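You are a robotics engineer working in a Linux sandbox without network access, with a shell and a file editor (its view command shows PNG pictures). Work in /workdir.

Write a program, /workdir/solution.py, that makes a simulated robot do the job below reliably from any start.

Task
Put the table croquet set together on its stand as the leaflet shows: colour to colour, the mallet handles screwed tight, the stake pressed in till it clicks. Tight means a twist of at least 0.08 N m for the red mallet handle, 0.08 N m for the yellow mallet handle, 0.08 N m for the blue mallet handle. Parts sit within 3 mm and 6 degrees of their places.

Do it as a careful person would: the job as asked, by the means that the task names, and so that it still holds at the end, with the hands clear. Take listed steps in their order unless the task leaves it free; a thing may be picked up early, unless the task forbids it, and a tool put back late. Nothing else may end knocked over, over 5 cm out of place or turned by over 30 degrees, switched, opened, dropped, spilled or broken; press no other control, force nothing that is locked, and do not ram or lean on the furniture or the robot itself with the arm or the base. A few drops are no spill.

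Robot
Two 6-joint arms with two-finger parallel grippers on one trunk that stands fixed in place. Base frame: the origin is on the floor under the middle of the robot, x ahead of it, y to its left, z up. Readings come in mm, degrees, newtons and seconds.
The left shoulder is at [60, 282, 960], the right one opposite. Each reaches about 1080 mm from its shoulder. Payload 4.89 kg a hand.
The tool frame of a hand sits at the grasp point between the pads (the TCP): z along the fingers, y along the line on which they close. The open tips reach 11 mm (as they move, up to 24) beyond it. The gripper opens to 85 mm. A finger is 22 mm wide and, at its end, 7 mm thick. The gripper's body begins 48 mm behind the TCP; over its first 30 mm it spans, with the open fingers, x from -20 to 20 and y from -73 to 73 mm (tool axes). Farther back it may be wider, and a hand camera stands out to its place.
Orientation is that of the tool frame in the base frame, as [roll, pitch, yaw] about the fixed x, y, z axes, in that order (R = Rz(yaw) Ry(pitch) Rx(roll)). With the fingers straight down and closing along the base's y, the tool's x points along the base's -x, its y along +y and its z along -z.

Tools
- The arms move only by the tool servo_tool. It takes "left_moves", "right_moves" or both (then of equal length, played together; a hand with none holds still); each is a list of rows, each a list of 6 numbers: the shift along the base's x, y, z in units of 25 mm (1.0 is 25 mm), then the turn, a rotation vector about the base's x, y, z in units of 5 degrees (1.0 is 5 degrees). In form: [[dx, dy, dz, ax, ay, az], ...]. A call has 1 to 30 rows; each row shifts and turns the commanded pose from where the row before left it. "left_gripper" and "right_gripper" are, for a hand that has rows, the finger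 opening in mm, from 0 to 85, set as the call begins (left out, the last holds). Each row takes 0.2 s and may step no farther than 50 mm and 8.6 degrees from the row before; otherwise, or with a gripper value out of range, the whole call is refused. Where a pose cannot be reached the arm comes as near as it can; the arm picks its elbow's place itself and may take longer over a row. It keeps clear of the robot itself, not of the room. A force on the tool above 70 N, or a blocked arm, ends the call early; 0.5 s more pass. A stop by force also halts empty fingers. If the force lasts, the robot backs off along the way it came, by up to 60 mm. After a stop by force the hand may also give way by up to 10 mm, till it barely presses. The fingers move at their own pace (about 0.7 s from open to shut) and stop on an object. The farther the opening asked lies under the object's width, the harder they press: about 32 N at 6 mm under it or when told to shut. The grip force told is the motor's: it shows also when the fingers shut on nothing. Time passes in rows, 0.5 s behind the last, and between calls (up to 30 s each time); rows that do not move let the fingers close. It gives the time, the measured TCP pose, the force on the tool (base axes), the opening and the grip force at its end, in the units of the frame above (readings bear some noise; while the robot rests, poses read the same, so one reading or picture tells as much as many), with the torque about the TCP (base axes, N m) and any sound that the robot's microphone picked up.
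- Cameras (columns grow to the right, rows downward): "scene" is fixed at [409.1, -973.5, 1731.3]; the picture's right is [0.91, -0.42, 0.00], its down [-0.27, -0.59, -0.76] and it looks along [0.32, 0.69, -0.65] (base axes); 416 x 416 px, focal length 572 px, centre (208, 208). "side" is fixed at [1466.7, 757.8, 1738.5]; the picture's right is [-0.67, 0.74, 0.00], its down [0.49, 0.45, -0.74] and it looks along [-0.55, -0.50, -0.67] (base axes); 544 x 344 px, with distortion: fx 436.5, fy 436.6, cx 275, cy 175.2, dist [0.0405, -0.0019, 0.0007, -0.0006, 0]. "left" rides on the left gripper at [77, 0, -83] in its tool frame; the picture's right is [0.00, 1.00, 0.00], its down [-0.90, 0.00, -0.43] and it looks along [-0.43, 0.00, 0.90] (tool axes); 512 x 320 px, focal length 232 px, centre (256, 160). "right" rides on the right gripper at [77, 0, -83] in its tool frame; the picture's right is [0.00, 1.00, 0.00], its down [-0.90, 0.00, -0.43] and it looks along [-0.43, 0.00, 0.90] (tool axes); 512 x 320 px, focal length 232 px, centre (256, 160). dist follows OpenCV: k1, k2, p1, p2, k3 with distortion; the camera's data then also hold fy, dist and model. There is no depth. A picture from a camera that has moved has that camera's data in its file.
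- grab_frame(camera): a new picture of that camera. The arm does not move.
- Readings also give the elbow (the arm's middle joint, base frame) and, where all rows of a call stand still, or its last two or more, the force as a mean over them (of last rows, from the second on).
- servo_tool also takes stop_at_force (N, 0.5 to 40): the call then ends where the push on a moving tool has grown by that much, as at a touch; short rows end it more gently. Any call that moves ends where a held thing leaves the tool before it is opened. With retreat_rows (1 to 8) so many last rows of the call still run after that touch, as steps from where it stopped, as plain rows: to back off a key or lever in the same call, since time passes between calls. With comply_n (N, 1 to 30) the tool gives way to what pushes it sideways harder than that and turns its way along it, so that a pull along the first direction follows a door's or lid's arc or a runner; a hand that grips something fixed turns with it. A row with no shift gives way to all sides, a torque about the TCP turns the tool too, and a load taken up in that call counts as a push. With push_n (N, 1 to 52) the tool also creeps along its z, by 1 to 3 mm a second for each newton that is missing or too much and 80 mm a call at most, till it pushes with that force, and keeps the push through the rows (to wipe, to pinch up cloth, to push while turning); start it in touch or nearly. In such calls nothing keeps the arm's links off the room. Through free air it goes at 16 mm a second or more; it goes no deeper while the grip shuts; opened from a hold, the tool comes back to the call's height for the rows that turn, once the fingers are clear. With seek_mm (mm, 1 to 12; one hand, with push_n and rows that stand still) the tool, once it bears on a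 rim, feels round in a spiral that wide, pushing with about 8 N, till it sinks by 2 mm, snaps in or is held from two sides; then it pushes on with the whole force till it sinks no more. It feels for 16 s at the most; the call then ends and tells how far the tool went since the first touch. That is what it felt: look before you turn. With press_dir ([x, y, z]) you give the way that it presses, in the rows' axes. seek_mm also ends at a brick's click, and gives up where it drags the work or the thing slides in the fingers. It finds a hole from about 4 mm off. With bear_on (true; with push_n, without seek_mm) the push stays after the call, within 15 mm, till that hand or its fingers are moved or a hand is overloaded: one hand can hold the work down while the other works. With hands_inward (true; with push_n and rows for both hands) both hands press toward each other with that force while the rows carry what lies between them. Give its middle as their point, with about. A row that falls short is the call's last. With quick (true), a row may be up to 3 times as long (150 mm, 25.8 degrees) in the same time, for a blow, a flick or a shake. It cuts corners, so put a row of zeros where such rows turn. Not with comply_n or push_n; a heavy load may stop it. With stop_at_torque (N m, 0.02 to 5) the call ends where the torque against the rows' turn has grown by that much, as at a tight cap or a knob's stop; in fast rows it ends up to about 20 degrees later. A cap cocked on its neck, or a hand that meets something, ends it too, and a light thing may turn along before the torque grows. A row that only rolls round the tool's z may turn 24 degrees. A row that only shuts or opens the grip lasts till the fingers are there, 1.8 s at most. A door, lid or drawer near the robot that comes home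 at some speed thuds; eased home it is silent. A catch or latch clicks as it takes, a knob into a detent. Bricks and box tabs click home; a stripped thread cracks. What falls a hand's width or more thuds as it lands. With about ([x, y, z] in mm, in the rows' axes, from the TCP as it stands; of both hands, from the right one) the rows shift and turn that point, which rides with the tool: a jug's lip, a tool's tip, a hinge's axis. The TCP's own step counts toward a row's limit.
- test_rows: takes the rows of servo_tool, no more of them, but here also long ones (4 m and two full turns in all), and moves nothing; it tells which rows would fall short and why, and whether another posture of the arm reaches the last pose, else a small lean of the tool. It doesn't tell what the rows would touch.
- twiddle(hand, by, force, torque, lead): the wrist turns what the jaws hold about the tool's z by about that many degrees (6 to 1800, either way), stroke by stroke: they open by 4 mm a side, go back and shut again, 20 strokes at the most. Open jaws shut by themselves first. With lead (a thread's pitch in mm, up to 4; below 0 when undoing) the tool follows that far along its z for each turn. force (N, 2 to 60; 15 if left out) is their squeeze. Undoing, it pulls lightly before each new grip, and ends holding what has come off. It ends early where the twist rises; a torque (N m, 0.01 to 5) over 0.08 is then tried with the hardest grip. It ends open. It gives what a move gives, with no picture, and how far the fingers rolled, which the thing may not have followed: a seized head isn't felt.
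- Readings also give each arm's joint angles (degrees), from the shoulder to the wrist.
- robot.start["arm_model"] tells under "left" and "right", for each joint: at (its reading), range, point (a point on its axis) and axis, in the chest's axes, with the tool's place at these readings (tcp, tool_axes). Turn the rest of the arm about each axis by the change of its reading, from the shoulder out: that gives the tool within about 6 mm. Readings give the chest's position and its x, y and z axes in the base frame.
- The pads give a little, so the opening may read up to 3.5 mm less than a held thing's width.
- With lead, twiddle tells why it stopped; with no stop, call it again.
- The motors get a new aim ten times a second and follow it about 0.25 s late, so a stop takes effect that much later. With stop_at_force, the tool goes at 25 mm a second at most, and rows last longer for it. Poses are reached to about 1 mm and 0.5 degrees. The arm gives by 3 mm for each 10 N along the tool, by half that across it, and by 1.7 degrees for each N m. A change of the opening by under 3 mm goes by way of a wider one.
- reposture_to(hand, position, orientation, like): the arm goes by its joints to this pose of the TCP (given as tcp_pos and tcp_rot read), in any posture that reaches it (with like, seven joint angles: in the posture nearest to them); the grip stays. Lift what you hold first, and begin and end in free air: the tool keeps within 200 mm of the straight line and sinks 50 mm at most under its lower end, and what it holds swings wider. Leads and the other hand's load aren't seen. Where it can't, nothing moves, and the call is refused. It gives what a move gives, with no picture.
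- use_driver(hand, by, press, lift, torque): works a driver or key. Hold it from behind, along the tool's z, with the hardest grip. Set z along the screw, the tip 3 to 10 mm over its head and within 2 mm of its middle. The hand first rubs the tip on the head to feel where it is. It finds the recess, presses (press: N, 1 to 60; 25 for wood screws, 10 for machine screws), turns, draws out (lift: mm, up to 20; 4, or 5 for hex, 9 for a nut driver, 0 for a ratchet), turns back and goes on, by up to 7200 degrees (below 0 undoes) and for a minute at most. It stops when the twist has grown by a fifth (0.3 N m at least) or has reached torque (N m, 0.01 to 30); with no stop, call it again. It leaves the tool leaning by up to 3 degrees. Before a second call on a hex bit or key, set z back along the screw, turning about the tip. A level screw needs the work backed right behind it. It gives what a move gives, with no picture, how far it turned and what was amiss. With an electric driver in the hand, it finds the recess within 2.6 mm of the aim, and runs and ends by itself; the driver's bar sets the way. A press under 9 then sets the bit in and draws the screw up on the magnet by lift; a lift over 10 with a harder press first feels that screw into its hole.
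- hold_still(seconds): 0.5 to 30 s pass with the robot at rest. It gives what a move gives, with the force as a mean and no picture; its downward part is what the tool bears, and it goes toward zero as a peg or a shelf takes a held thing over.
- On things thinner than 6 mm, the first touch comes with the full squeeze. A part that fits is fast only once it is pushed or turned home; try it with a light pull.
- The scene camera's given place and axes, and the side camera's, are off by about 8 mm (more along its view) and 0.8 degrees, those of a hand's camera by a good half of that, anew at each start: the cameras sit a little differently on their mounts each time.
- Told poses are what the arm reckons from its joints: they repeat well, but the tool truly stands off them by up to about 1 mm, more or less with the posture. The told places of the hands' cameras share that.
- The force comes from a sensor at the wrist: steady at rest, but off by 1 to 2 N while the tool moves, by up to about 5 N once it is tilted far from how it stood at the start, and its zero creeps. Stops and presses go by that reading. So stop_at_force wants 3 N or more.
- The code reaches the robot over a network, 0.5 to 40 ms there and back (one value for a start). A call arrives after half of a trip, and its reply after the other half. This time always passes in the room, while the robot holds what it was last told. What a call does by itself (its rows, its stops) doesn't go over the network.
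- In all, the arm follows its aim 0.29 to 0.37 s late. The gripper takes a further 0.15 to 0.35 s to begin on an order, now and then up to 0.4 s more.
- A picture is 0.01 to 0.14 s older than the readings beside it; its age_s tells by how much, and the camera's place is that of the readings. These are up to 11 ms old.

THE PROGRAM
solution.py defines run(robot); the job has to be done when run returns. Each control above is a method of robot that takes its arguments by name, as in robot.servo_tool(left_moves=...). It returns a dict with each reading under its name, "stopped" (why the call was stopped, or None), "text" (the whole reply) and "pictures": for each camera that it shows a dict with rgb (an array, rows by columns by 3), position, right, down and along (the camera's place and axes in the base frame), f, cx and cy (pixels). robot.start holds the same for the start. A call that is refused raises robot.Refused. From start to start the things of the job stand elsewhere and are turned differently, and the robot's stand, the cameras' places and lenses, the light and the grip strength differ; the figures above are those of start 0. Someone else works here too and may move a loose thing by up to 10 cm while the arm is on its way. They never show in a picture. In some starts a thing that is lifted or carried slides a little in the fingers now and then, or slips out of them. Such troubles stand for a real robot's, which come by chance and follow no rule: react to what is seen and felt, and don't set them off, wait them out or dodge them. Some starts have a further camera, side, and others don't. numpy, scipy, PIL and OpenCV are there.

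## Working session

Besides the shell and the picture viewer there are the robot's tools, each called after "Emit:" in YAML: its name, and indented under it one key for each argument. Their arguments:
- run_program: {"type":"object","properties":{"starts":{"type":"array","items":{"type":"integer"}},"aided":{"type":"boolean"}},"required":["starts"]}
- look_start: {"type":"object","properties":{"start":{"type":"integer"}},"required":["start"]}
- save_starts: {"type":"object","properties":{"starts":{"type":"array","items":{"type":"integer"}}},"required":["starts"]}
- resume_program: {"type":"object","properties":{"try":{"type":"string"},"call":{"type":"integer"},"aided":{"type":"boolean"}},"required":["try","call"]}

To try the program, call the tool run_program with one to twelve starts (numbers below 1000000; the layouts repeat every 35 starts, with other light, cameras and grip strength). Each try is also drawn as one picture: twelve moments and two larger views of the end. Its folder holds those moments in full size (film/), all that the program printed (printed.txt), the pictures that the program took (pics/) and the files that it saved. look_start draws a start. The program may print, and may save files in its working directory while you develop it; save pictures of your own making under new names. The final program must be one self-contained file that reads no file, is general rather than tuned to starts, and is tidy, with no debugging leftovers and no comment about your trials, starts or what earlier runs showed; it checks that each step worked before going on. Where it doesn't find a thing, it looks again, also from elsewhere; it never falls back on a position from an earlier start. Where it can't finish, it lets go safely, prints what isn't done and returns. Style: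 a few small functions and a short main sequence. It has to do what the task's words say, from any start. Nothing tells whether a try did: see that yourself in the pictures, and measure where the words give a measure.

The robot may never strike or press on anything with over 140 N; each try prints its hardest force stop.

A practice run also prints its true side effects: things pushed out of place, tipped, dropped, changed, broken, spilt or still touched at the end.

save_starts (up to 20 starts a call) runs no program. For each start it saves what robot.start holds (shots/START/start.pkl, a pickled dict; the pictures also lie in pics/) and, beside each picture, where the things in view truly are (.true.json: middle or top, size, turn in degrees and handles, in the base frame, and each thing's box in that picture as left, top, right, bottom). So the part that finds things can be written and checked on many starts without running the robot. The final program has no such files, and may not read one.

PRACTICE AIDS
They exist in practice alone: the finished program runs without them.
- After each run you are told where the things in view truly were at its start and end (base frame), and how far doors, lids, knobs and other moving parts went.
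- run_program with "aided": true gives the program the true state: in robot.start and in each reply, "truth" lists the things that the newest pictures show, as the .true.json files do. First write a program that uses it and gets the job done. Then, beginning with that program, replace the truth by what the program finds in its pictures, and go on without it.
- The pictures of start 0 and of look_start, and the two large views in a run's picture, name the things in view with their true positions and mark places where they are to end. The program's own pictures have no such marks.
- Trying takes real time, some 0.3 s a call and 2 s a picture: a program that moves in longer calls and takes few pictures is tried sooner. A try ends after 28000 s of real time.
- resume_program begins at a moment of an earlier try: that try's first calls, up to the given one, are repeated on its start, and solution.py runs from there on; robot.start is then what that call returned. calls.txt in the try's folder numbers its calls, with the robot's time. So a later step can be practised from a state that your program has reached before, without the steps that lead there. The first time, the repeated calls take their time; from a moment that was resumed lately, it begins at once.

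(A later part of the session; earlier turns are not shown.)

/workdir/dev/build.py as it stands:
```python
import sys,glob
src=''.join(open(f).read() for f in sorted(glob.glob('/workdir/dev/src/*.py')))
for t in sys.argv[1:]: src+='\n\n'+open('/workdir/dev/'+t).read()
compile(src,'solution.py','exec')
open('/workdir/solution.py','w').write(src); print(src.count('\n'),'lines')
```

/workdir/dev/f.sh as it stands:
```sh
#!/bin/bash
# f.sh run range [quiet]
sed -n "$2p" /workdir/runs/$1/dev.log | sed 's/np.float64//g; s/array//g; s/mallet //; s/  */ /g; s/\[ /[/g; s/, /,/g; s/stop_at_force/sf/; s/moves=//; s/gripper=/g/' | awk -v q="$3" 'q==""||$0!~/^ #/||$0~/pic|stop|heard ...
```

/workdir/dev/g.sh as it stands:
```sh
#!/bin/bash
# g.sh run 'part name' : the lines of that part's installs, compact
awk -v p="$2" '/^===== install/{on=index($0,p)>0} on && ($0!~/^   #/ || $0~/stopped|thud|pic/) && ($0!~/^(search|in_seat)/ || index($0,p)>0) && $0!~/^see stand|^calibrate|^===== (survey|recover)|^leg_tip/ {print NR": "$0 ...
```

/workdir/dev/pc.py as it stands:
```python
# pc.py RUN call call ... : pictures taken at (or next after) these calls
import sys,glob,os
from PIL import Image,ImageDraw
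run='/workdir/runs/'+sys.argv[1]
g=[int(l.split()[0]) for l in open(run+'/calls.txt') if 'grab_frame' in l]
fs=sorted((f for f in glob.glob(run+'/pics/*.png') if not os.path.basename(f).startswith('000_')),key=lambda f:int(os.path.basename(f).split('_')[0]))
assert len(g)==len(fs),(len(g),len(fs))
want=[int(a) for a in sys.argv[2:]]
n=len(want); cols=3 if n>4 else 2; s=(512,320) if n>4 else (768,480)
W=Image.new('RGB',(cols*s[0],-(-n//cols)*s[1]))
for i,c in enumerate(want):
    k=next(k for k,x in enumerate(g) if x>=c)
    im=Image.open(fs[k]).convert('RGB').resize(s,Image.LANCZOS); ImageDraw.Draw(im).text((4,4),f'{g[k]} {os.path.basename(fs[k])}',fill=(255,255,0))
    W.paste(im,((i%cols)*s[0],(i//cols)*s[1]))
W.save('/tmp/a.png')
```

View /tmp/a.png

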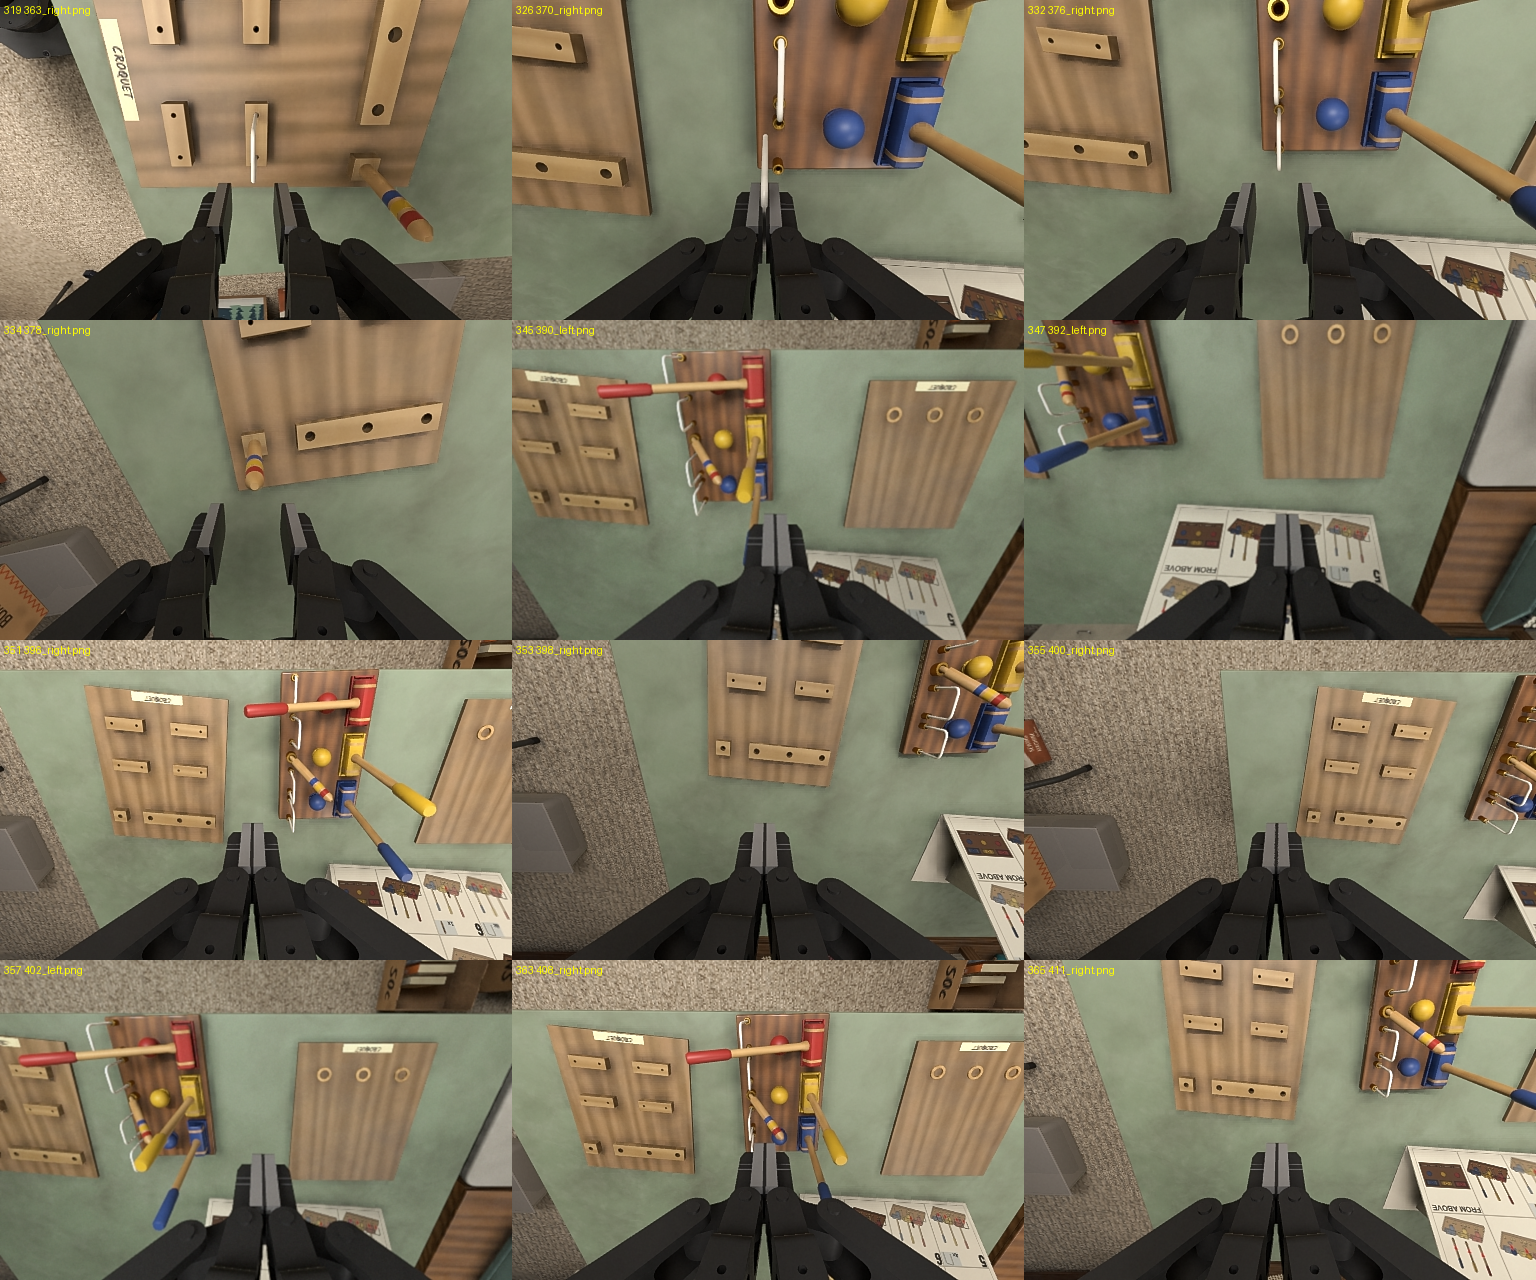

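```bash
cd /workdir/dev; awk '$1>205 && $1<270' ../runs/040_start314/calls.txt | awk '{printf "%s:%s:%s ", $1,$2,substr($4,1,1)}' | fold -w 220; python3 pc.py 040_start314 212 219 222 229 238 240 247 255 259 265 276 289
```

```text
206:581.3:s 207:633.0:t 208:669.6:t 209:670.8:s 210:672.7:s 211:672.7:g 212:674.4:s 213:678.2:s 214:678.2:g 215:679.7:s 216:682.3:s 217:683.5:s 218:685.1:s 219:686.3:s 220:691.0:s 221:694.8:s 222:694.8:g 223:696.3:s 224:
697.5:s 225:698.7:s 226:700.8:s 227:702.0:s 228:703.8:s 229:705.1:s 230:705.1:g 231:709.2:s 232:709.2:g 233:710.7:s 234:713.3:s 235:714.7:s 236:716.3:s 237:717.6:s 238:721.6:s 239:721.6:g 240:722.9:s 241:725.6:s 242:727.
3:s 243:728.7:s 244:730.7:s 245:731.9:s 246:733.7:s 247:735.0:s 248:735.0:g 249:740.0:s 250:741.4:s 251:745.4:s 252:745.4:g 253:748.5:s 254:748.5:g 255:751.4:s 256:751.4:g 257:752.7:s 258:756.9:s 259:756.9:g 260:760.2:s 
261:760.2:g 262:763.1:s 263:763.1:g 264:777.2:s 265:777.2:g 266:782.0:s 267:782.0:g 268:787.0:s 269:787.0:g 
```

View /tmp/a.png

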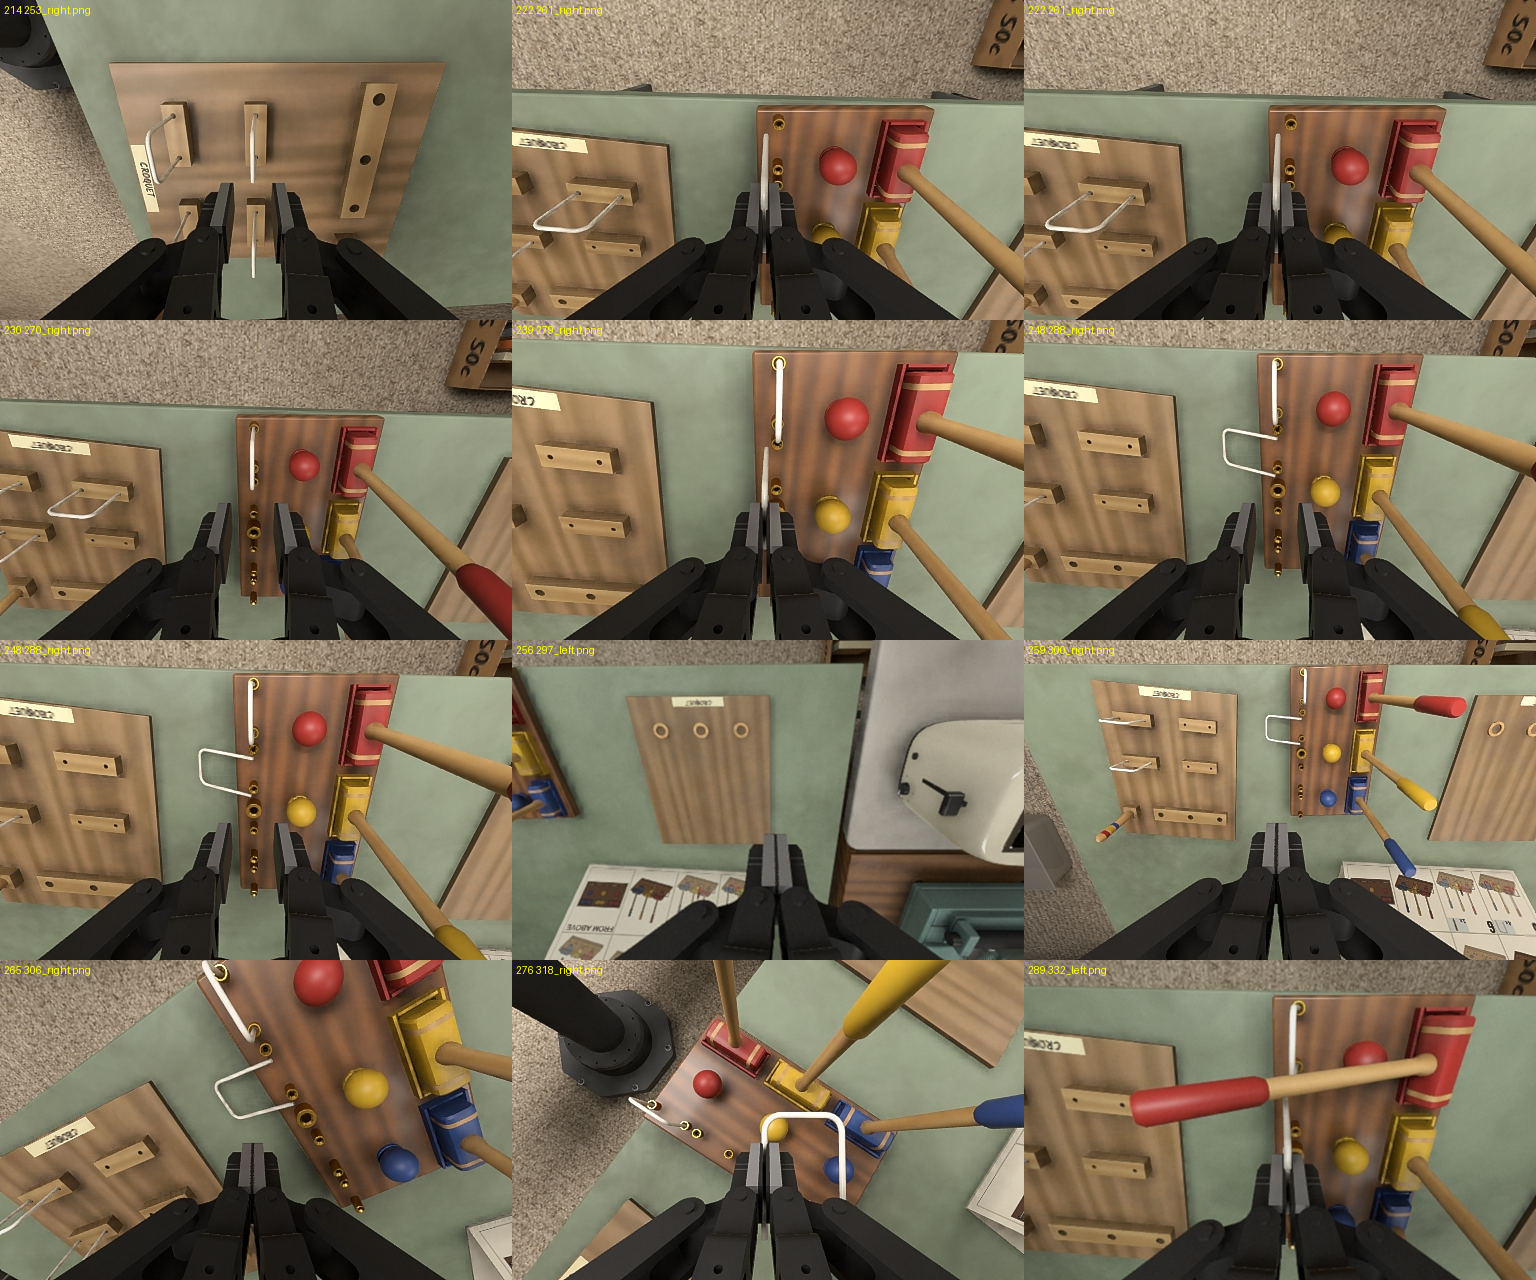

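```bash
cd /workdir/dev; python3 pc.py 040_start314 276 278 287 289; for f in 318_right 320_left 330_left 332_left; do cat ../runs/040_start314/pics/$f.json; echo; done; python3 build.py tail_log.py tail_job.py
```

```text
{"position": [703.7, -20.7, 1033.9], "right": [0.8256, 0.5603, 0.0668], "down": [0.5642, -0.82, -0.0962], "along": [0.0009, 0.1171, -0.9931], "f": 232.3, "cx": 256.0, "cy": 160.0, "age_s": 0.028}
{"position": [693.4, 183.8, 924.2], "right": [-0.0532, -0.0678, 0.9963], "down": [-0.9872, -0.1466, -0.0627], "along": [0.1503, -0.9868, -0.0592], "f": 232.3, "cx": 256.0, "cy": 160.0, "age_s": 0.054}
{"position": [596.7, -60.1, 964.7], "right": [-0.0129, 0.9999, -0.0024], "down": [0.9047, 0.0127, 0.4259], "along": [0.4258, 0.0034, -0.9048], "f": 232.3, "cx": 256.0, "cy": 160.0, "age_s": 0.057}
{"position": [593.7, -59.1, 965.0], "right": [-0.0218, 0.9998, -0.0023], "down": [0.9049, 0.0207, 0.4252], "along": [0.4253, 0.0072, -0.9051], "f": 232.3, "cx": 256.0, "cy": 160.0, "age_s": 0.024}
1623 lines
```

View /tmp/a.png

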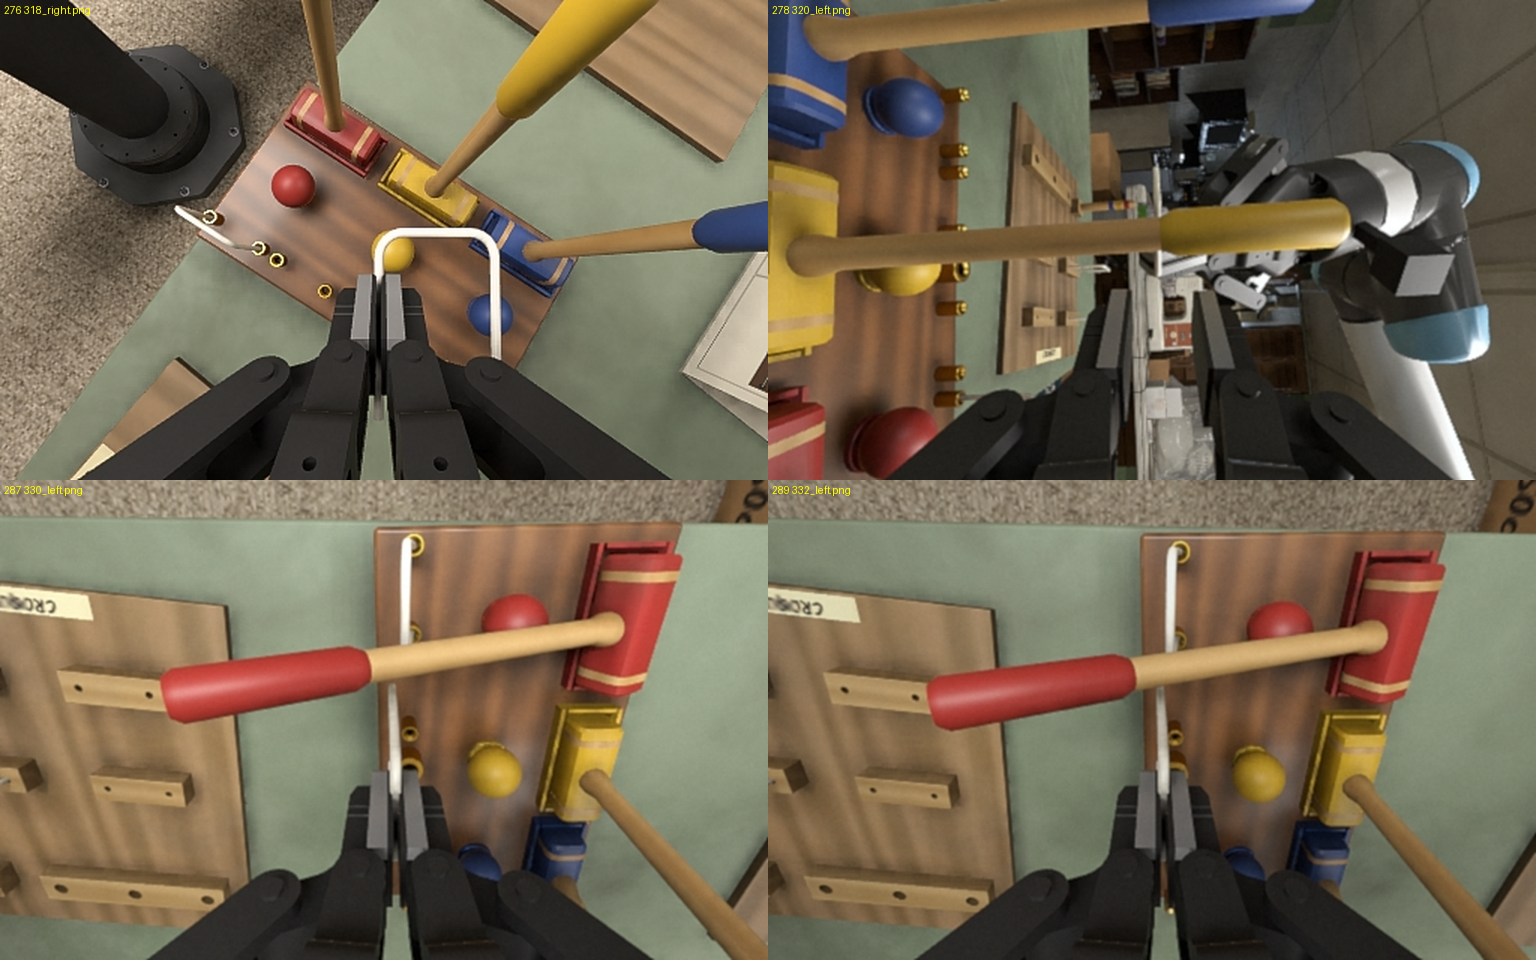

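Emit:
run_program:
  starts: [314]
  aided: true

```text
start 314: the program ran to its end; ended at 1362 s after 535 calls; force stops 0; side effects: none; picture: runs/041_start314/film.png
truly, at the start (base frame, mm): croquet stand middle [791.0, 10.0, 758.0], turned -8.0 degrees; red mallet head middle [662.0, 546.0, 753.0], turned 14.0 degrees; red croquet ball middle [696.0, 156.0, 756.0], turned -19.0 degrees; yellow mallet head middle [905.0, 387.0, 761.0], turned -178.0 degrees; yellow croquet ball middle [661.0, 349.0, 764.0], turned -52.0 degrees; blue mallet head middle [802.0, 386.0, 761.0], turned -84.0 degrees; blue croquet ball middle [838.0, 174.0, 756.0], turned -167.0 degrees; wire hoop middle [674.0, -227.0, 782.0], turned -95.0 degrees; wire hoop middle [749.0, -234.0, 782.0], turned -95.0 degrees; wire hoop middle [664.0, -337.0, 782.0], turned -95.0 degrees; wire hoop middle [738.0, -344.0, 782.0], turned -95.0 degrees; red mallet handle middle [851.0, -329.0, 849.0], turned -95.0 degrees; yellow mallet handle middle [863.0, -210.0, 849.0], turned -95.0 degrees; blue mallet handle middle [857.0, -270.0, 849.0], turned -95.0 degrees; striped stake middle [846.0, -389.0, 803.0], turned -95.0 degrees; croquet parts board middle [765.0, -291.0, 751.0], turned -95.0 degrees
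truly, at the end (base frame, mm): croquet stand middle [717.0, 10.0, 758.0], turned 1.0 degrees; red mallet head middle [628.0, 59.0, 773.0], turned 3.0 degrees; red croquet ball middle [629.0, 3.0, 778.0], turned -48.0 degrees; yellow mallet head middle [716.0, 60.0, 773.0], turned -177.0 degrees; yellow croquet ball middle [717.0, 4.0, 778.0], turned -81.0 degrees; blue mallet head middle [804.0, 62.0, 773.0], turned -177.0 degrees; blue croquet ball middle [805.0, 6.0, 778.0], turned -165.0 degrees; wire hoop middle [672.0, -48.0, 794.0], turned 1.0 degrees; wire hoop middle [614.0, -50.0, 794.0], turned 1.0 degrees; wire hoop middle [666.0, -336.0, 782.0], turned -96.0 degrees; wire hoop middle [678.0, -155.0, 746.0], turned -120.0 degrees; red mallet handle middle [628.0, 59.0, 875.0], turned -58.0 degrees; yellow mallet handle middle [716.0, 60.0, 875.0], turned -78.0 degrees; blue mallet handle middle [804.0, 62.0, 875.0], turned -77.0 degrees; striped stake middle [849.0, -390.0, 803.0], turned -96.0 degrees; croquet parts board middle [769.0, -291.0, 751.0], turned -96.0 degrees
hoop 3: it slipped out of the fingers
hoop 3: the fingers did not close on it
hoop 3: the fingers did not close on it
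hoop 3: the fingers did not close on it
hoop 3: the fingers did not close on it
hoop 3: the fingers did not close on it
hoop 3: the fingers did not close on it
hoop 3: the fingers did not close on it
ABORT the fingers did not close on it
```

```bash
cd /workdir/dev; W=200 ./g.sh 041_start314 'hoop 3' | head -90; tail -2 ../runs/041_start314/dev.log
```

```text
401: ===== install hoop 3 real 1024
402: plan hoop 3 right hold [-0. 0. 64.5] z [-0.0,0.0,-1.0] w 3 o 21 
(pic 55) 405: see hoop 3 [0.76] at [737. -344. 782.] err [-0.5 0.2 0. ] tilt 0.0/2 dyaw -1.0 
409: grasp hoop 3 tare -0.8 o 2.9 
412: #253 t750 R16 -> [748.3,-230.4,862.3] [-180,0,122] F [1.5,-0.4,-0.1] o 0.0 LEFT
413: FAILED it slipped out of the fingers
(pic 56 57 58 59 60 61) 435: search hoop 3 [0.56,0.91,0.35,0.29,0.39,0.26] [672. -148. 747.] tilt 90 
443: ===== install hoop 3 real 1078
(pic 62) 446: see hoop 3 [0.98] at [672. -148. 747.] err [0.2 0.2 0.5] tilt 90.0/90 dyaw -0.1 
(pic 63) 449: see hoop 3 [0.95] at [672. -148. 746.] err [0. 0. 0.1] tilt 90.0/90 dyaw -0.1 
450: locate hoop 3 at [672. -148. 746.] err [0.2 0.1 -0.1] tilt 89.9/90 dyaw -0.1 
451: plan hoop 3 right hold [21. 24.5 22. ] z [-0.0,-1.0,-0.0] w 3 o 11 [2.2s]
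(pic 64) 454: study hoop 3 at [672. -148. 746.] err [0.1 0.1 0.1] tilt 89.9/90 dyaw -0.1 
456: #274 t798 R5 sf=6 -> [680.3,-167.2,773.7] [-170,0,165] F [0.7,-0.8,2.7] o 10.9 STOP
(pic 65) 463: see hoop 3 [0.96] at [672. -148. 747.] err [0.5 0.1 0.7] tilt 89.9/90 dyaw 0.0 
(pic 66) 466: see hoop 3 [0.96] at [673. -149. 746.] err [0.5 -0.5 0.1] tilt 89.9/90 dyaw 0.0 
467: locate hoop 3 at [673. -148. 745.] err [0.6 -0.2 -0.7] tilt 90.0/90 dyaw -0.1 
468: plan hoop 3 right hold [-15.5 23.9 22. ] z [-0.22,-0.97,-0.0] w 3 o 11 [2.6s]
(pic 67) 471: study hoop 3 at [673. -148. 745.] err [0.6 -0.3 -0.6] tilt 90.0/90 dyaw -0.0 
473: #286 t823 R5 sf=6 -> [689.4,-132.7,764.7] [177,0,165] F [0.8,-0.9,0.9] o 10.9 STOP
475: #288 t826 R8 push_n=12 Rg2.0 -> [690.4,-131.5,767.5] [177,0,165] F [0.9,-0.5,3.3] o 1.6 LEFT
478: grasp TROUBLE the fingers did not close on it [0.98,0.95,0.96,0.96]
479: FAILED the fingers did not close on it
(pic 68 69 70 71 72 73) 501: search hoop 3 [0.6,0.93,0.3,0.35,0.43,0.41] [671. -153. 747.] tilt 91 
509: ===== install hoop 3 real 1204
(pic 74) 512: see hoop 3 [0.97] at [671. -152. 747.] err [0.8 0.5 0.7] tilt 90.7/90 dyaw -0.1 
(pic 75) 515: see hoop 3 [0.95] at [671. -153. 747.] err [0.8 0. 0.5] tilt 90.7/90 dyaw -0.3 
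516: locate hoop 3 at [671. -153. 746.] err [0.8 0.3 -0.4] tilt 90.0/90 dyaw -0.0 
517: plan hoop 3 right hold [25.8 20.7 50.2] z [-0.19,-0.84,-0.5] w 3 o 11 [3.5s]
(pic 76) 520: study hoop 3 at [672. -152. 746.] err [1.6 0.6 -0.3] tilt 90.0/90 dyaw -0.1 
522: #311 t877 R5 sf=6 -> [647.5,-167.6,774.7] [177,30,160] F [0.4,0.0,-0.1] o 10.9 STOP
(pic 77) 530: see hoop 3 [0.97] at [676. -156. 746.] err [0.3 -0.2 -0. ] tilt 90.0/90 dyaw 0.0 
(pic 78) 533: see hoop 3 [0.97] at [676. -156. 745.] err [0.1 -0.3 -0.6] tilt 90.0/90 dyaw 0.1 
534: locate hoop 3 at [676. -156. 745.] err [0.3 -0.3 -0.6] tilt 89.5/90 dyaw 0.1 
535: plan hoop 3 right hold [-15.5 23.9 8. ] z [-0.22,-0.97,-0.0] w 3 o 11 [3.3s]
(pic 79) 538: study hoop 3 at [676. -156. 745.] err [0.1 -0.1 -0.5] tilt 89.5/90 dyaw 0.1 
540: #324 t905 R5 sf=6 -> [707.6,-152.0,772.7] [177,0,151] F [0.2,-1.0,0.7] o 10.9 STOP
543: grasp TROUBLE the fingers did not close on it [0.97,0.95,0.97,0.97]
544: FAILED the fingers did not close on it
(pic 80 81 82 83 84 85) 566: search hoop 3 [0.56,0.92,0.38,0.36,0.29,0.32] [676. -157. 748.] tilt 91 
574: ===== install hoop 3 real 1321
(pic 86) 577: see hoop 3 [0.95] at [676. -156. 747.] err [0.1 -0.1 0.7] tilt 90.8/90 dyaw -0.1 
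(pic 87) 580: see hoop 3 [0.97] at [676. -157. 747.] err [-0. -0.8 0.5] tilt 90.8/90 dyaw -0.2 
581: locate hoop 3 at [676. -156. 745.] err [0.1 -0.3 -0.9] tilt 89.9/90 dyaw -0.0 
582: plan hoop 3 right hold [21. 21.2 -4.2] z [-0.0,-0.87,0.5] w 3 o 11 [2.6s]
(pic 88) 585: study hoop 3 at [675. -156. 745.] err [-0.7 0. -0.6] tilt 89.9/90 dyaw 0.0 
587: #347 t954 R5 sf=6 -> [707.5,-191.2,781.4] [-168,-30,146] F [2.4,-1.6,1.1] o 10.9 STOP
(pic 89) 592: see hoop 3 [0.96] at [676. -156. 746.] err [0.3 -0.4 0.1] tilt 89.9/90 dyaw -0.2 
(pic 90) 595: see hoop 3 [0.97] at [676. -156. 745.] err [0.1 -0.3 -0.6] tilt 89.9/90 dyaw 0.1 
596: locate hoop 3 at [676. -156. 746.] err [0.3 -0.4 -0.2] tilt 89.9/90 dyaw -0.1 
597: plan hoop 3 right hold [21. 21.2 50.3] z [-0.0,-0.87,-0.5] w 3 o 11 [2.7s]
(pic 91) 600: study hoop 3 at [677. -157. 746.] err [0.5 -0.5 -0.2] tilt 89.9/90 dyaw -0.1 
602: #357 t974 R5 sf=6 -> [652.1,-161.0,775.4] [-168,29,157] F [-0.1,-0.5,1.0] o 10.9 STOP
605: grasp TROUBLE the fingers did not close on it [0.95,0.97,0.96,0.97]
606: FAILED the fingers did not close on it
(pic 92 93 94 95 96 97) 629: search hoop 3 [0.54,0.93,0.39,0.29,0.32,0.39] [676. -157. 747.] tilt 91 
637: ===== install hoop 3 real 1441
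(pic 98) 640: see hoop 3 [0.96] at [676. -156. 747.] err [0.3 -0.3 0.8] tilt 91.2/90 dyaw -0.2 
(pic 99) 643: see hoop 3 [0.96] at [676. -157. 746.] err [-0. -0.7 0.5] tilt 91.2/90 dyaw -0.6 
644: locate hoop 3 at [676. -156. 746.] err [0.2 -0.5 -0.4] tilt 89.7/90 dyaw -0.0 
645: plan hoop 3 right hold [-15.5 23.9 38. ] z [-0.22,-0.97,-0.0] w 3 o 11 [3.1s]
(pic 100) 648: study hoop 3 at [676. -156. 746.] err [0.1 -0.4 -0.3] tilt 89.7/90 dyaw 0.0 
650: #381 t1032 R5 sf=6 -> [682.5,-137.6,764.8] [177,0,151] F [0.8,-1.2,0.8] o 10.9 STOP
652: #383 t1035 R8 push_n=12 Rg2.0 -> [683.3,-137.2,766.7] [177,0,151] F [0.1,-1.7,2.5] o 1.9 LEFT
(pic 101) 657: see hoop 3 [0.96] at [676. -156. 746.] err [0.1 0.5 0.1] tilt 89.7/90 dyaw -0.2 
(pic 102) 660: see hoop 3 [0.96] at [676. -157. 745.] err [0.2 0.5 -0.8] tilt 89.7/90 dyaw 0.1 
661: locate hoop 3 at [676. -157. 745.] err [0.2 0.4 -0.5] tilt 90.0/90 dyaw -0.2 
662: plan hoop 3 right hold [26.5 23.9 22. ] z [-0.22,-0.97,-0.0] w 3 o 11 [2.6s]
(pic 103) 665: study hoop 3 at [676. -157. 746.] err [0.1 0.4 -0.5] tilt 90.0/90 dyaw -0.2 
667: #393 t1055 R5 sf=6 -> [676.0,-182.2,786.5] [177,0,151] F [0.2,-1.1,1.0] o 10.9 STOP
670: grasp TROUBLE the fingers did not close on it [0.96,0.96,0.96,0.96]
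671: FAILED the fingers did not close on it
(pic 104 105 106 107 108 109) 693: search hoop 3 [0.94,0.46,0.37,0.3,0.28,0.21] [676. -157. 747.] tilt 91 
701: ===== install hoop 3 real 1601
(pic 110) 704: see hoop 3 [0.97] at [676. -156. 746.] err [0.2 0.5 0.4] tilt 91.0/90 dyaw -0.5 
(pic 111) 707: see hoop 3 [0.97] at [676. -157. 747.] err [-0. -0.4 0.8] tilt 91.0/90 dyaw -0.7 
708: locate hoop 3 at [676. -157. 745.] err [0.2 0.3 -1.2] tilt 89.6/90 dyaw -0.2 
709: plan hoop 3 right hold [-15.5 23.9 8. ] z [-0.22,-0.97,-0.0] w 3 o 11 
(pic 112) 712: study hoop 3 at [676. -157. 745.] err [0.2 0.1 -1. ] tilt 89.6/90 dyaw -0.2 
714: #416 t1105 R5 sf=6 -> [708.4,-152.8,772.9] [176,-1,151] F [1.0,-2.0,1.4] o 10.9 STOP
(pic 113) 719: see hoop 3 [0.96] at [676. -157. 746.] err [0.2 0.3 -0.2] tilt 89.6/90 dyaw -0.2 
(pic 114) 722: see hoop 3 [0.96] at [676. -157. 745.] err [-0. 0.4 -1. ] tilt 89.6/90 dyaw -0.0 
723: locate hoop 3 at [676. -157. 745.] err [0.2 0.2 -0.6] tilt 89.5/90 dyaw -0.1 
724: plan hoop 3 right hold [25.8 20.7 50.2] z [-0.19,-0.84,-0.5] w 3 o 11 [3.0s]
(pic 115) 727: study hoop 3 at [677. -157. 745.] err [1.2 0.3 -0.5] tilt 89.5/90 dyaw -0.1 
729: #426 t1125 R5 sf=6 -> [650.2,-166.0,774.9] [176,29,149] F [0.0,-1.4,0.8] o 10.9 STOP
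732: grasp TROUBLE the fingers did not close on it [0.97,0.97,0.96,0.96]
733: FAILED the fingers did not close on it
(pic 116 117 118 119 120 121) 755: search hoop 3 [0.92,0.48,0.36,0.38,0.29,0.23] [676. -157. 748.] tilt 91 
763: ===== install hoop 3 real 1711
FAILED the fingers did not close on it
real time 1982 cpu 179
```

```bash
cd /workdir/dev; W=200 ./g.sh 041_start314 'hoop 2' | head -30; cat v1.py
```

```text
375: ===== install hoop 2 real 989
376: plan hoop 2 right hold [-0. 0. 64.5] z [-0.0,0.0,-1.0] w 3 o 21 
(pic 52) 379: see hoop 2 [0.69] at [673. -227. 782.] err [-0.6 0.2 0. ] tilt 0.0/2 dyaw -0.1 
383: grasp hoop 2 tare -1.0 o 2.9 
(pic 53) 389: see_load [] at [672. -58. 838.] err [-1.3 -0.4 5.1] tilt 0.4/0 dyaw -0.1 hold [0.7 0.6 64.4] 
394: #241 t731 R7 sf=8 -> [671.8,-47.9,829.6] [-180,0,-179] F [0.6,-0.6,1.4] o 2.9 STOP
(pic 54) 400: in_seat hoop 2 [0.89] [0. -0.1 0. ] lean 1.6 at [671. -48. 794.] err [-0.6 0.3 -0.2] tilt 1.5/2 dyaw 0.3 
from t_log import *
from PIL import Image
L=load(sys.argv[1]); ims=[]
for i in map(int,sys.argv[2:]):
    v=getview(L,i); R=L['views'][i]
    items=[(PARTS[n],p) for n,p in R['poses'].items() if p is not None]
    im=draw(v,items if 0 else [],1,False); cv2.putText(im,str(i),(5,20),0,0.7,(255,255,255),2); ims.append(im)
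while len(ims)%3: ims.append(0*ims[0])
Image.fromarray(np.vstack([np.hstack(ims[k:k+3]) for k in range(0,len(ims),3)])).save('/tmp/a.png')
```

```bash
cd /workdir/dev; python3 v1.py 041_start314 62 63 64 67 76 79; W=200 ./f.sh 041_start314 451,480; W=200 ./f.sh 041_start314 645,656
```

```text
plan hoop 3 right hold [21. 24.5 22. ] z [-0.0,-1.0,-0.0] w 3 o 11 [2.2s]
 #271 t794 R17 Rg11.0 -> [682.3,-154.6,842.4] [-170,0,165] F [1.0,-1.1,0.7] o 10.9
 #272 pic 64 right
study hoop 3 at [672. -148. 746.] err [0.1 0.1 0.1] tilt 89.9/90 dyaw -0.1 
 #273 t795 R4 -> [681.3,-160.4,814.4] [-170,0,164] F [0.3,-0.9,0.1] o 10.9
 #274 t798 R5 sf=6 -> [680.3,-167.2,773.7] [-170,0,165] F [0.7,-0.8,2.7] o 10.9 stopped in row 4 (right hand): the force on the tool changed by as much as was asked; the commanded pose now lies on the
 #275 t799 R3 push_n=12 -> [680.2,-166.8,773.4] [-170,0,165] F [-0.7,0.2,11.5] o 10.9
 #276 t802 R8 push_n=12 Rg2.0 -> [680.8,-167.2,773.9] [-170,0,165] F [-0.8,0.7,11.5] o 0.0
 #277 t804 R1 Rg11.0 -> [680.8,-167.2,773.4] [-170,0,165] F [0.5,-0.7,0.4] o 10.9
 #278 t805 R6 -> [683.1,-155.9,837.6] [-170,0,165] F [1.1,-0.8,-0.2] o 10.9
 #279 t807 R6 -> [675.4,-150.3,869.2] [-180,0,144] F [0.9,-1.2,0.1] o 10.9
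 #280 pic 65 right
see hoop 3 [0.96] at [672. -148. 747.] err [0.5 0.1 0.7] tilt 89.9/90 dyaw 0.0 
 #281 t812 R20 -> [673.8,-143.6,870.8] [180,0,-96] F [1.0,-1.2,0.5] o 10.9
 #282 pic 66 right
see hoop 3 [0.96] at [673. -149. 746.] err [0.5 -0.5 0.1] tilt 89.9/90 dyaw 0.0 
locate hoop 3 at [673. -148. 745.] err [0.6 -0.2 -0.7] tilt 90.0/90 dyaw -0.1 
plan hoop 3 right hold [-15.5 23.9 22. ] z [-0.22,-0.97,-0.0] w 3 o 11 [2.6s]
 #283 t819 R17 -> [688.5,-136.8,836.6] [177,0,165] F [0.9,-1.8,0.0] o 10.9
 #284 pic 67 right
study hoop 3 at [673. -148. 745.] err [0.6 -0.3 -0.6] tilt 90.0/90 dyaw -0.0 
 #285 t820 R4 -> [688.8,-134.2,806.2] [177,0,165] F [1.2,-1.5,0.1] o 10.9
 #286 t823 R5 sf=6 -> [689.4,-132.7,764.7] [177,0,165] F [0.8,-0.9,0.9] o 10.9 stopped in row 4 (right hand): the force on the tool changed by as much as was asked; the commanded pose now lies on the 
 #287 t824 R3 push_n=12 -> [689.4,-132.5,764.6] [177,0,165] F [-1.9,-2.0,11.2] o 11.2
 #288 t826 R8 push_n=12 Rg2.0 -> [690.4,-131.5,767.5] [177,0,165] F [0.9,-0.5,3.3] o 1.6 stopped in row 5 (right hand): the held thing left the tool; the commanded pose is now the measured one
 #289 t827 R1 Rg11.0 -> [690.5,-131.2,767.7] [177,0,165] F [1.0,-0.7,3.1] o 10.9
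 #290 t828 R6 -> [689.0,-134.4,836.0] [177,0,165] F [0.9,-0.8,-0.2] o 10.9
grasp TROUBLE the fingers did not close on it [0.98,0.95,0.96,0.96]
FAILED the fingers did not close on it
===== recover hoop 3 real 1164

plan hoop 3 right hold [-15.5 23.9 38. ] z [-0.22,-0.97,-0.0] w 3 o 11 [3.1s]
 #378 t1028 R19 Rg11.0 -> [680.6,-141.5,835.9] [177,0,151] F [0.9,-1.4,0.3] o 10.9
 #379 pic 100 right
study hoop 3 at [676. -156. 746.] err [0.1 -0.4 -0.3] tilt 89.7/90 dyaw 0.0 
 #380 t1030 R4 -> [680.6,-139.0,806.4] [177,0,151] F [1.8,-1.6,0.3] o 10.9
 #381 t1032 R5 sf=6 -> [682.5,-137.6,764.8] [177,0,151] F [0.8,-1.2,0.8] o 10.9 stopped in row 4 (right hand): the force on the tool changed by as much as was asked; the commanded pose now lies on the
 #382 t1033 R3 push_n=12 -> [682.5,-137.4,764.7] [177,0,151] F [-1.9,-2.3,11.6] o 11.2
 #383 t1035 R8 push_n=12 Rg2.0 -> [683.3,-137.2,766.7] [177,0,151] F [0.1,-1.7,2.5] o 1.9 stopped in row 4 (right hand): the held thing left the tool; the commanded pose is now the measured one
 #384 t1036 R1 Rg11.0 -> [683.1,-137.3,765.6] [177,0,151] F [0.8,-1.6,-0.3] o 10.9
 #385 t1038 R6 -> [681.9,-140.7,836.2] [177,0,151] F [0.7,-1.4,-0.9] o 10.9
 #386 t1039 R4 -> [679.9,-158.9,869.3] [-180,0,143] F [1.3,-0.6,-0.3] o 10.9
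 #387 pic 101 right
```

View /tmp/a.png

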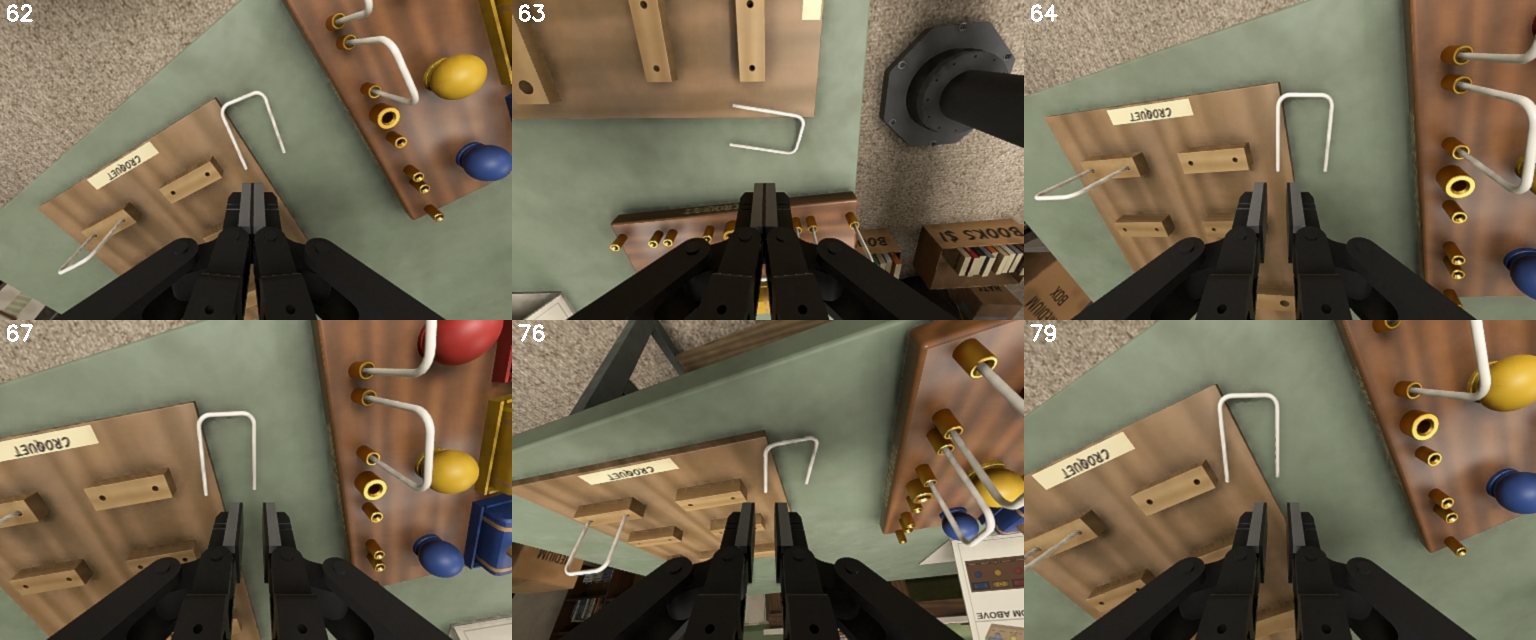

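```bash
cd /workdir/dev; cp -r src src_bak8; cat tail_only.py; echo ------; cat tail_nip.py; echo ------; cat tail_rdrop.py; echo -----; cat sub.py; echo ----; cat tail_job.py
```

```text
_next_part = next_part
def next_part(bench):
    return next((p for p in bench.parts if p.kind in _KINDS and not p.done and p.failures < PATIENCE), None)
_KINDS = ('hoop',)
------
def _nip(robot):
    bench = Bench(robot); survey(bench, bench.parts)
    part = next(p for p in bench.parts if p.kind == 'hoop')
    take(bench, part); put_down(bench, bench.holder())
    old = [p for p in bench.parts if p.kind == 'hoop']
    survey(bench, [part])
    part = next(p for p in old if p.pose is not None and not upright(p.pose))
    Z = np.zeros(6); res = {}
    V = {'12/2': (12, 2, None, None), '12/2/3': (12, 2, 3, None), '12/1': (12, 1, None, None), '12/0': (12, 0, None, None), '4/2': (4, 2, None, None), '4/0': (4, 0, None, None),
         '25/0': (25, 0, None, None), '12/2+0': (12, 2, None, 0), '12/1/3': (12, 1, 3, None), '25/1/3': (25, 1, 3, None)}
    for arm in bench.arms:
        bench.park(bench.other(arm))
        locate(bench, part)
        for rep in range(3):
            for name, (press, shut, ease, after) in V.items():
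                ways = [(c, arm, h, w, 0) for h, w, c in part.catches if abs(h[1, 3]) > 24 and abs(h[2, 3] - 22) < 1]
                for k in range(3):
                    _, hold, _, _ = plan(bench, part, ways)
                    bench.travel(arm, part.pose @ hold @ shift(z=-BACK), 11)
                    v = arm.view(); see(bench, v, part)
                    if max(map(norm, step(arm.pose @ shift(z=BACK), part.pose @ hold))) < 12: break
                tool = part.pose @ hold
                arm.line(tool @ shift(z=-15)); arm.line(tool @ shift(z=7), stop_at_force=6)
                arm.rows([Z] * 3, push_n=press); arm.rows([Z] * 8, shut, push_n=press)
                if ease: arm.rows([Z] * 5, push_n=ease)
                o = [arm.opening]; base = arm.pose
                r = arm.line(shift(z=28) @ base, pace=10); o.append(arm.opening)
                if after is not None: arm.grip(after); o.append(arm.opening)
                if arm.opening > 2.5:
                    up = arm.pose
                    arm.rows([[0, 0, 1, 0, 0, 0], [1, 0, 0, 0, 0, 1.2], [1, 0, 0, 1.2, 0, 0], [0, 0, 0, 1.2, 0, 0], [-1, 0, 0, -1.2, 0, 0], [-1, 0, 0, -1.2, 0, 0], [0, 0, -1, 0, 0, -1.2], Z, Z]); o.append(arm.opening)
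                    arm.line(shift(z=2) @ base)
                arm.grip(11); arm.line(arm.pose @ shift(z=-BACK))
                res.setdefault((arm.side, name), []).append(int(o[-1] > 2.5)); note('NIP', arm.side, name, o)
    for k, v in res.items(): print(k, v)
run = logged(_nip)
------
_follow = Arm.follow
_PENDING = None
def _drop_follow(self, poses, opening=None, **options):
    global _PENDING
    if _PENDING is None:
        rng = np.random.default_rng(int(abs(self.robot.start['left_tcp_pos'][0]) * 10) + _SEED)
        _PENDING = {n: int(rng.integers(3, 30)) for n in _DROP}; note('DROPS', _PENDING)
    if self.load and self.load[0].name in _PENDING:
        name = self.load[0].name
        if _PENDING[name] < len(poses) or 'stop_at_force' in options:
            k = _PENDING.pop(name) * ('stop_at_force' not in options)
            if k: _follow(self, poses[:k], opening, **options)
            note('INJECT drop', name, self.pose[:3, 3]); self.load = None
            _follow(self, poses[k:k + 3 * ('stop_at_force' not in options)] if 'stop_at_force' not in options else [self.pose], self.opening + 8); self.rows([np.zeros(6)] * 5); self.rows([np.r_[0, 0, 1, 0, 0, 0]] * 2); self.grip(0)
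            raise Trouble('it slipped out of the fingers')
        _PENDING[name] -= len(poses)
    return _follow(self, poses, opening, **options)
Arm.follow = _drop_follow
_next_part = next_part
def next_part(bench):
    heads = {p.name.split()[0]: p.done for p in bench.parts if p.kind == 'head'}
    return next((p for p in bench.parts if p.name in _NAMES and not p.done and p.failures < PATIENCE and (p.kind != 'handle' or heads[p.name.split()[0]])), None)
def inspect(bench): pass
def _noscrew(bench, part): pass
FINISH['handle'] = _noscrew
PATIENCE = 4
_MAXFAIL = 40
_SEED = 0
_NAMES = ('red mallet head', 'yellow mallet head', 'blue mallet head', 'hoop 1', 'hoop 2', 'hoop 3', 'hoop 4', 'stake')
_DROP = [n for n in _NAMES if n not in ('hoop 1', 'hoop 3')]
-----
def sub(f,a,b):
    p='/workdir/dev/src/'+f; s=open(p).read(); assert s.count(a)==1,(f,a,s.count(a)); open(p,'w').write(s.replace(a,b))
def block(f,start,end,new):
    p='/workdir/dev/src/'+f; s=open(p).read(); i=s.index(start); j=s.index(end,i+1) if end else len(s); open(p,'w').write(s[:i]+new+s[j:])
----
def _tname(part): return {'ball': part.name.replace('ball', 'croquet ball'), 'hoop': 'wire hoop', 'stake': 'striped stake', 'stand': 'croquet stand'}.get(part.kind, part.name)
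def _err(part, pose=None):
    pose = part.pose if pose is None else pose
    if pose is None: return 'NONE'
    T = _B[0].left.robot.truth; c = part.centre(pose) + (0, 0, 8 * (part.kind == 'stand')); C = [t for t in T or [] if t['name'] == _tname(part)]
    tilt = round(float(angle(pose[:3, 2], UP)), 1)
    if not C: return f'at {c} tilt {tilt}'
    t = min(C, key=lambda t: norm(c - t['centre'])); yaw = (np.degrees(np.arctan2(pose[1, 0], pose[0, 0])) - t['yaw'] + 90) % 180 - 90
    return f'at {c.round()} err {c - t["centre"]}' + (f' tilt {tilt}/{t["tilt"]}' if part.kind not in ('ball', 'stand') else '') + (f' dyaw {yaw:.1f}' if part.kind in ('head', 'hoop', 'stand') else '')
_scores = []
_likeliest = likeliest
def likeliest(views, part, poses, *m):
    r = _likeliest(views, part, poses, *m); _scores.append(round(float(r[1]), 2)); return r
def _wrap(name, after):
    f = globals()[name]
    def g(*a, **k):
        n = len(_scores); t = _time.process_time()
        try: r = f(*a, **k)
        except Trouble as e: note(name, 'TROUBLE', e, _scores[n:][-8:]); raise
        s = after(r, _scores[n:], *a)
        if s: note(name, s, f'[{_time.process_time() - t:.1f}s]' if _time.process_time() - t > 2 else '')
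        return r
    globals()[name] = g
_wrap('see', lambda r, s, b, v, p: f'{p.name} {s} {_err(p)}')
_wrap('see_load', lambda r, s, a, v: f'{s} {_err(a.load[0])} hold {a.load[1][:3, 3]}')
_wrap('search', lambda r, s, b, v, p: f'{p.name} {s} ' + ('' if r[0] is None else str(p.centre(r[0]).round()) + ' tilt %.0f' % angle(r[0][:3, 2], UP)))
_wrap('calibrate', lambda r, s, b, a, f: f'{a.side} {a.mount[:3, 3]} {step(np.eye(4), a.mount)[1].round(2).tolist()}')
_wrap('plan', lambda r, s, b, p, g: f'{p.name} {r[0].side} hold {r[1][:3, 3]} z {r[1][:3, 2].round(2).tolist()} w {r[2]} o {r[3]}' if r else f'{p.name} NO PLAN of {len(g)}')
_wrap('leg_tip', lambda r, s, v, p: f'{r}')
_wrap('hold_out', lambda r, s, b, g, w: f'{g.side} {g.pose[:3, 3]} z {g.pose[:3, 2].round(2).tolist()}')
_wrap('study', lambda r, s, b, v, p: (b.holder() or fallen(b, p)) and f'{p.name} {_err(p)}')
_wrap('locate', lambda r, s, b, p: f'{p.name} {_err(p)}')
_wrap('grasp', lambda r, s, b, p, g: f'{p.name} tare {r[2]:.1f} o {r[0].opening}')
_wrap('put_down', lambda r, s, b, a: f'{a.side}')
_wrap('best_slide', lambda r, s, b, p: f'{len(r) and step(b.stand.pose, r[-1])}')
_wrap('in_seat', lambda r, s, b, v, p: (r[1] > 0.2 or p.mounted) and f'{p.name} {s} {(inv(b.seat(p)) @ r[0])[:3, 3]} lean {np.degrees((inv(b.seat(p)) @ r[0])[1, 2]):.1f} {_err(p, r[0])}')
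class _Abort(Exception): pass
_fails = []
_MAXFAIL = 9
def _count(name):
    f = globals()[name]
    def g(bench, part):
        note('=====', name, getattr(part, 'name', ''), 'real', round(_time.time() - _T0))
        try: f(bench, part)
        except Trouble as e:
            note('FAILED', e); _fails.append(e)
            if len(_fails) >= _MAXFAIL: print('ABORT', e); raise _Abort()
            raise
    globals()[name] = g
_count('install'); _count('survey'); _count('recover')
run = logged(run)
_wrap('sound', lambda r, s, b, a: f'hold {a.load[1][:3, 3]}')
_wrap('hole_up', lambda r, s, b, p: f'{p.name} {r}')
_wrap('tip_over', lambda r, s, b, p: f'{p.name}')
```

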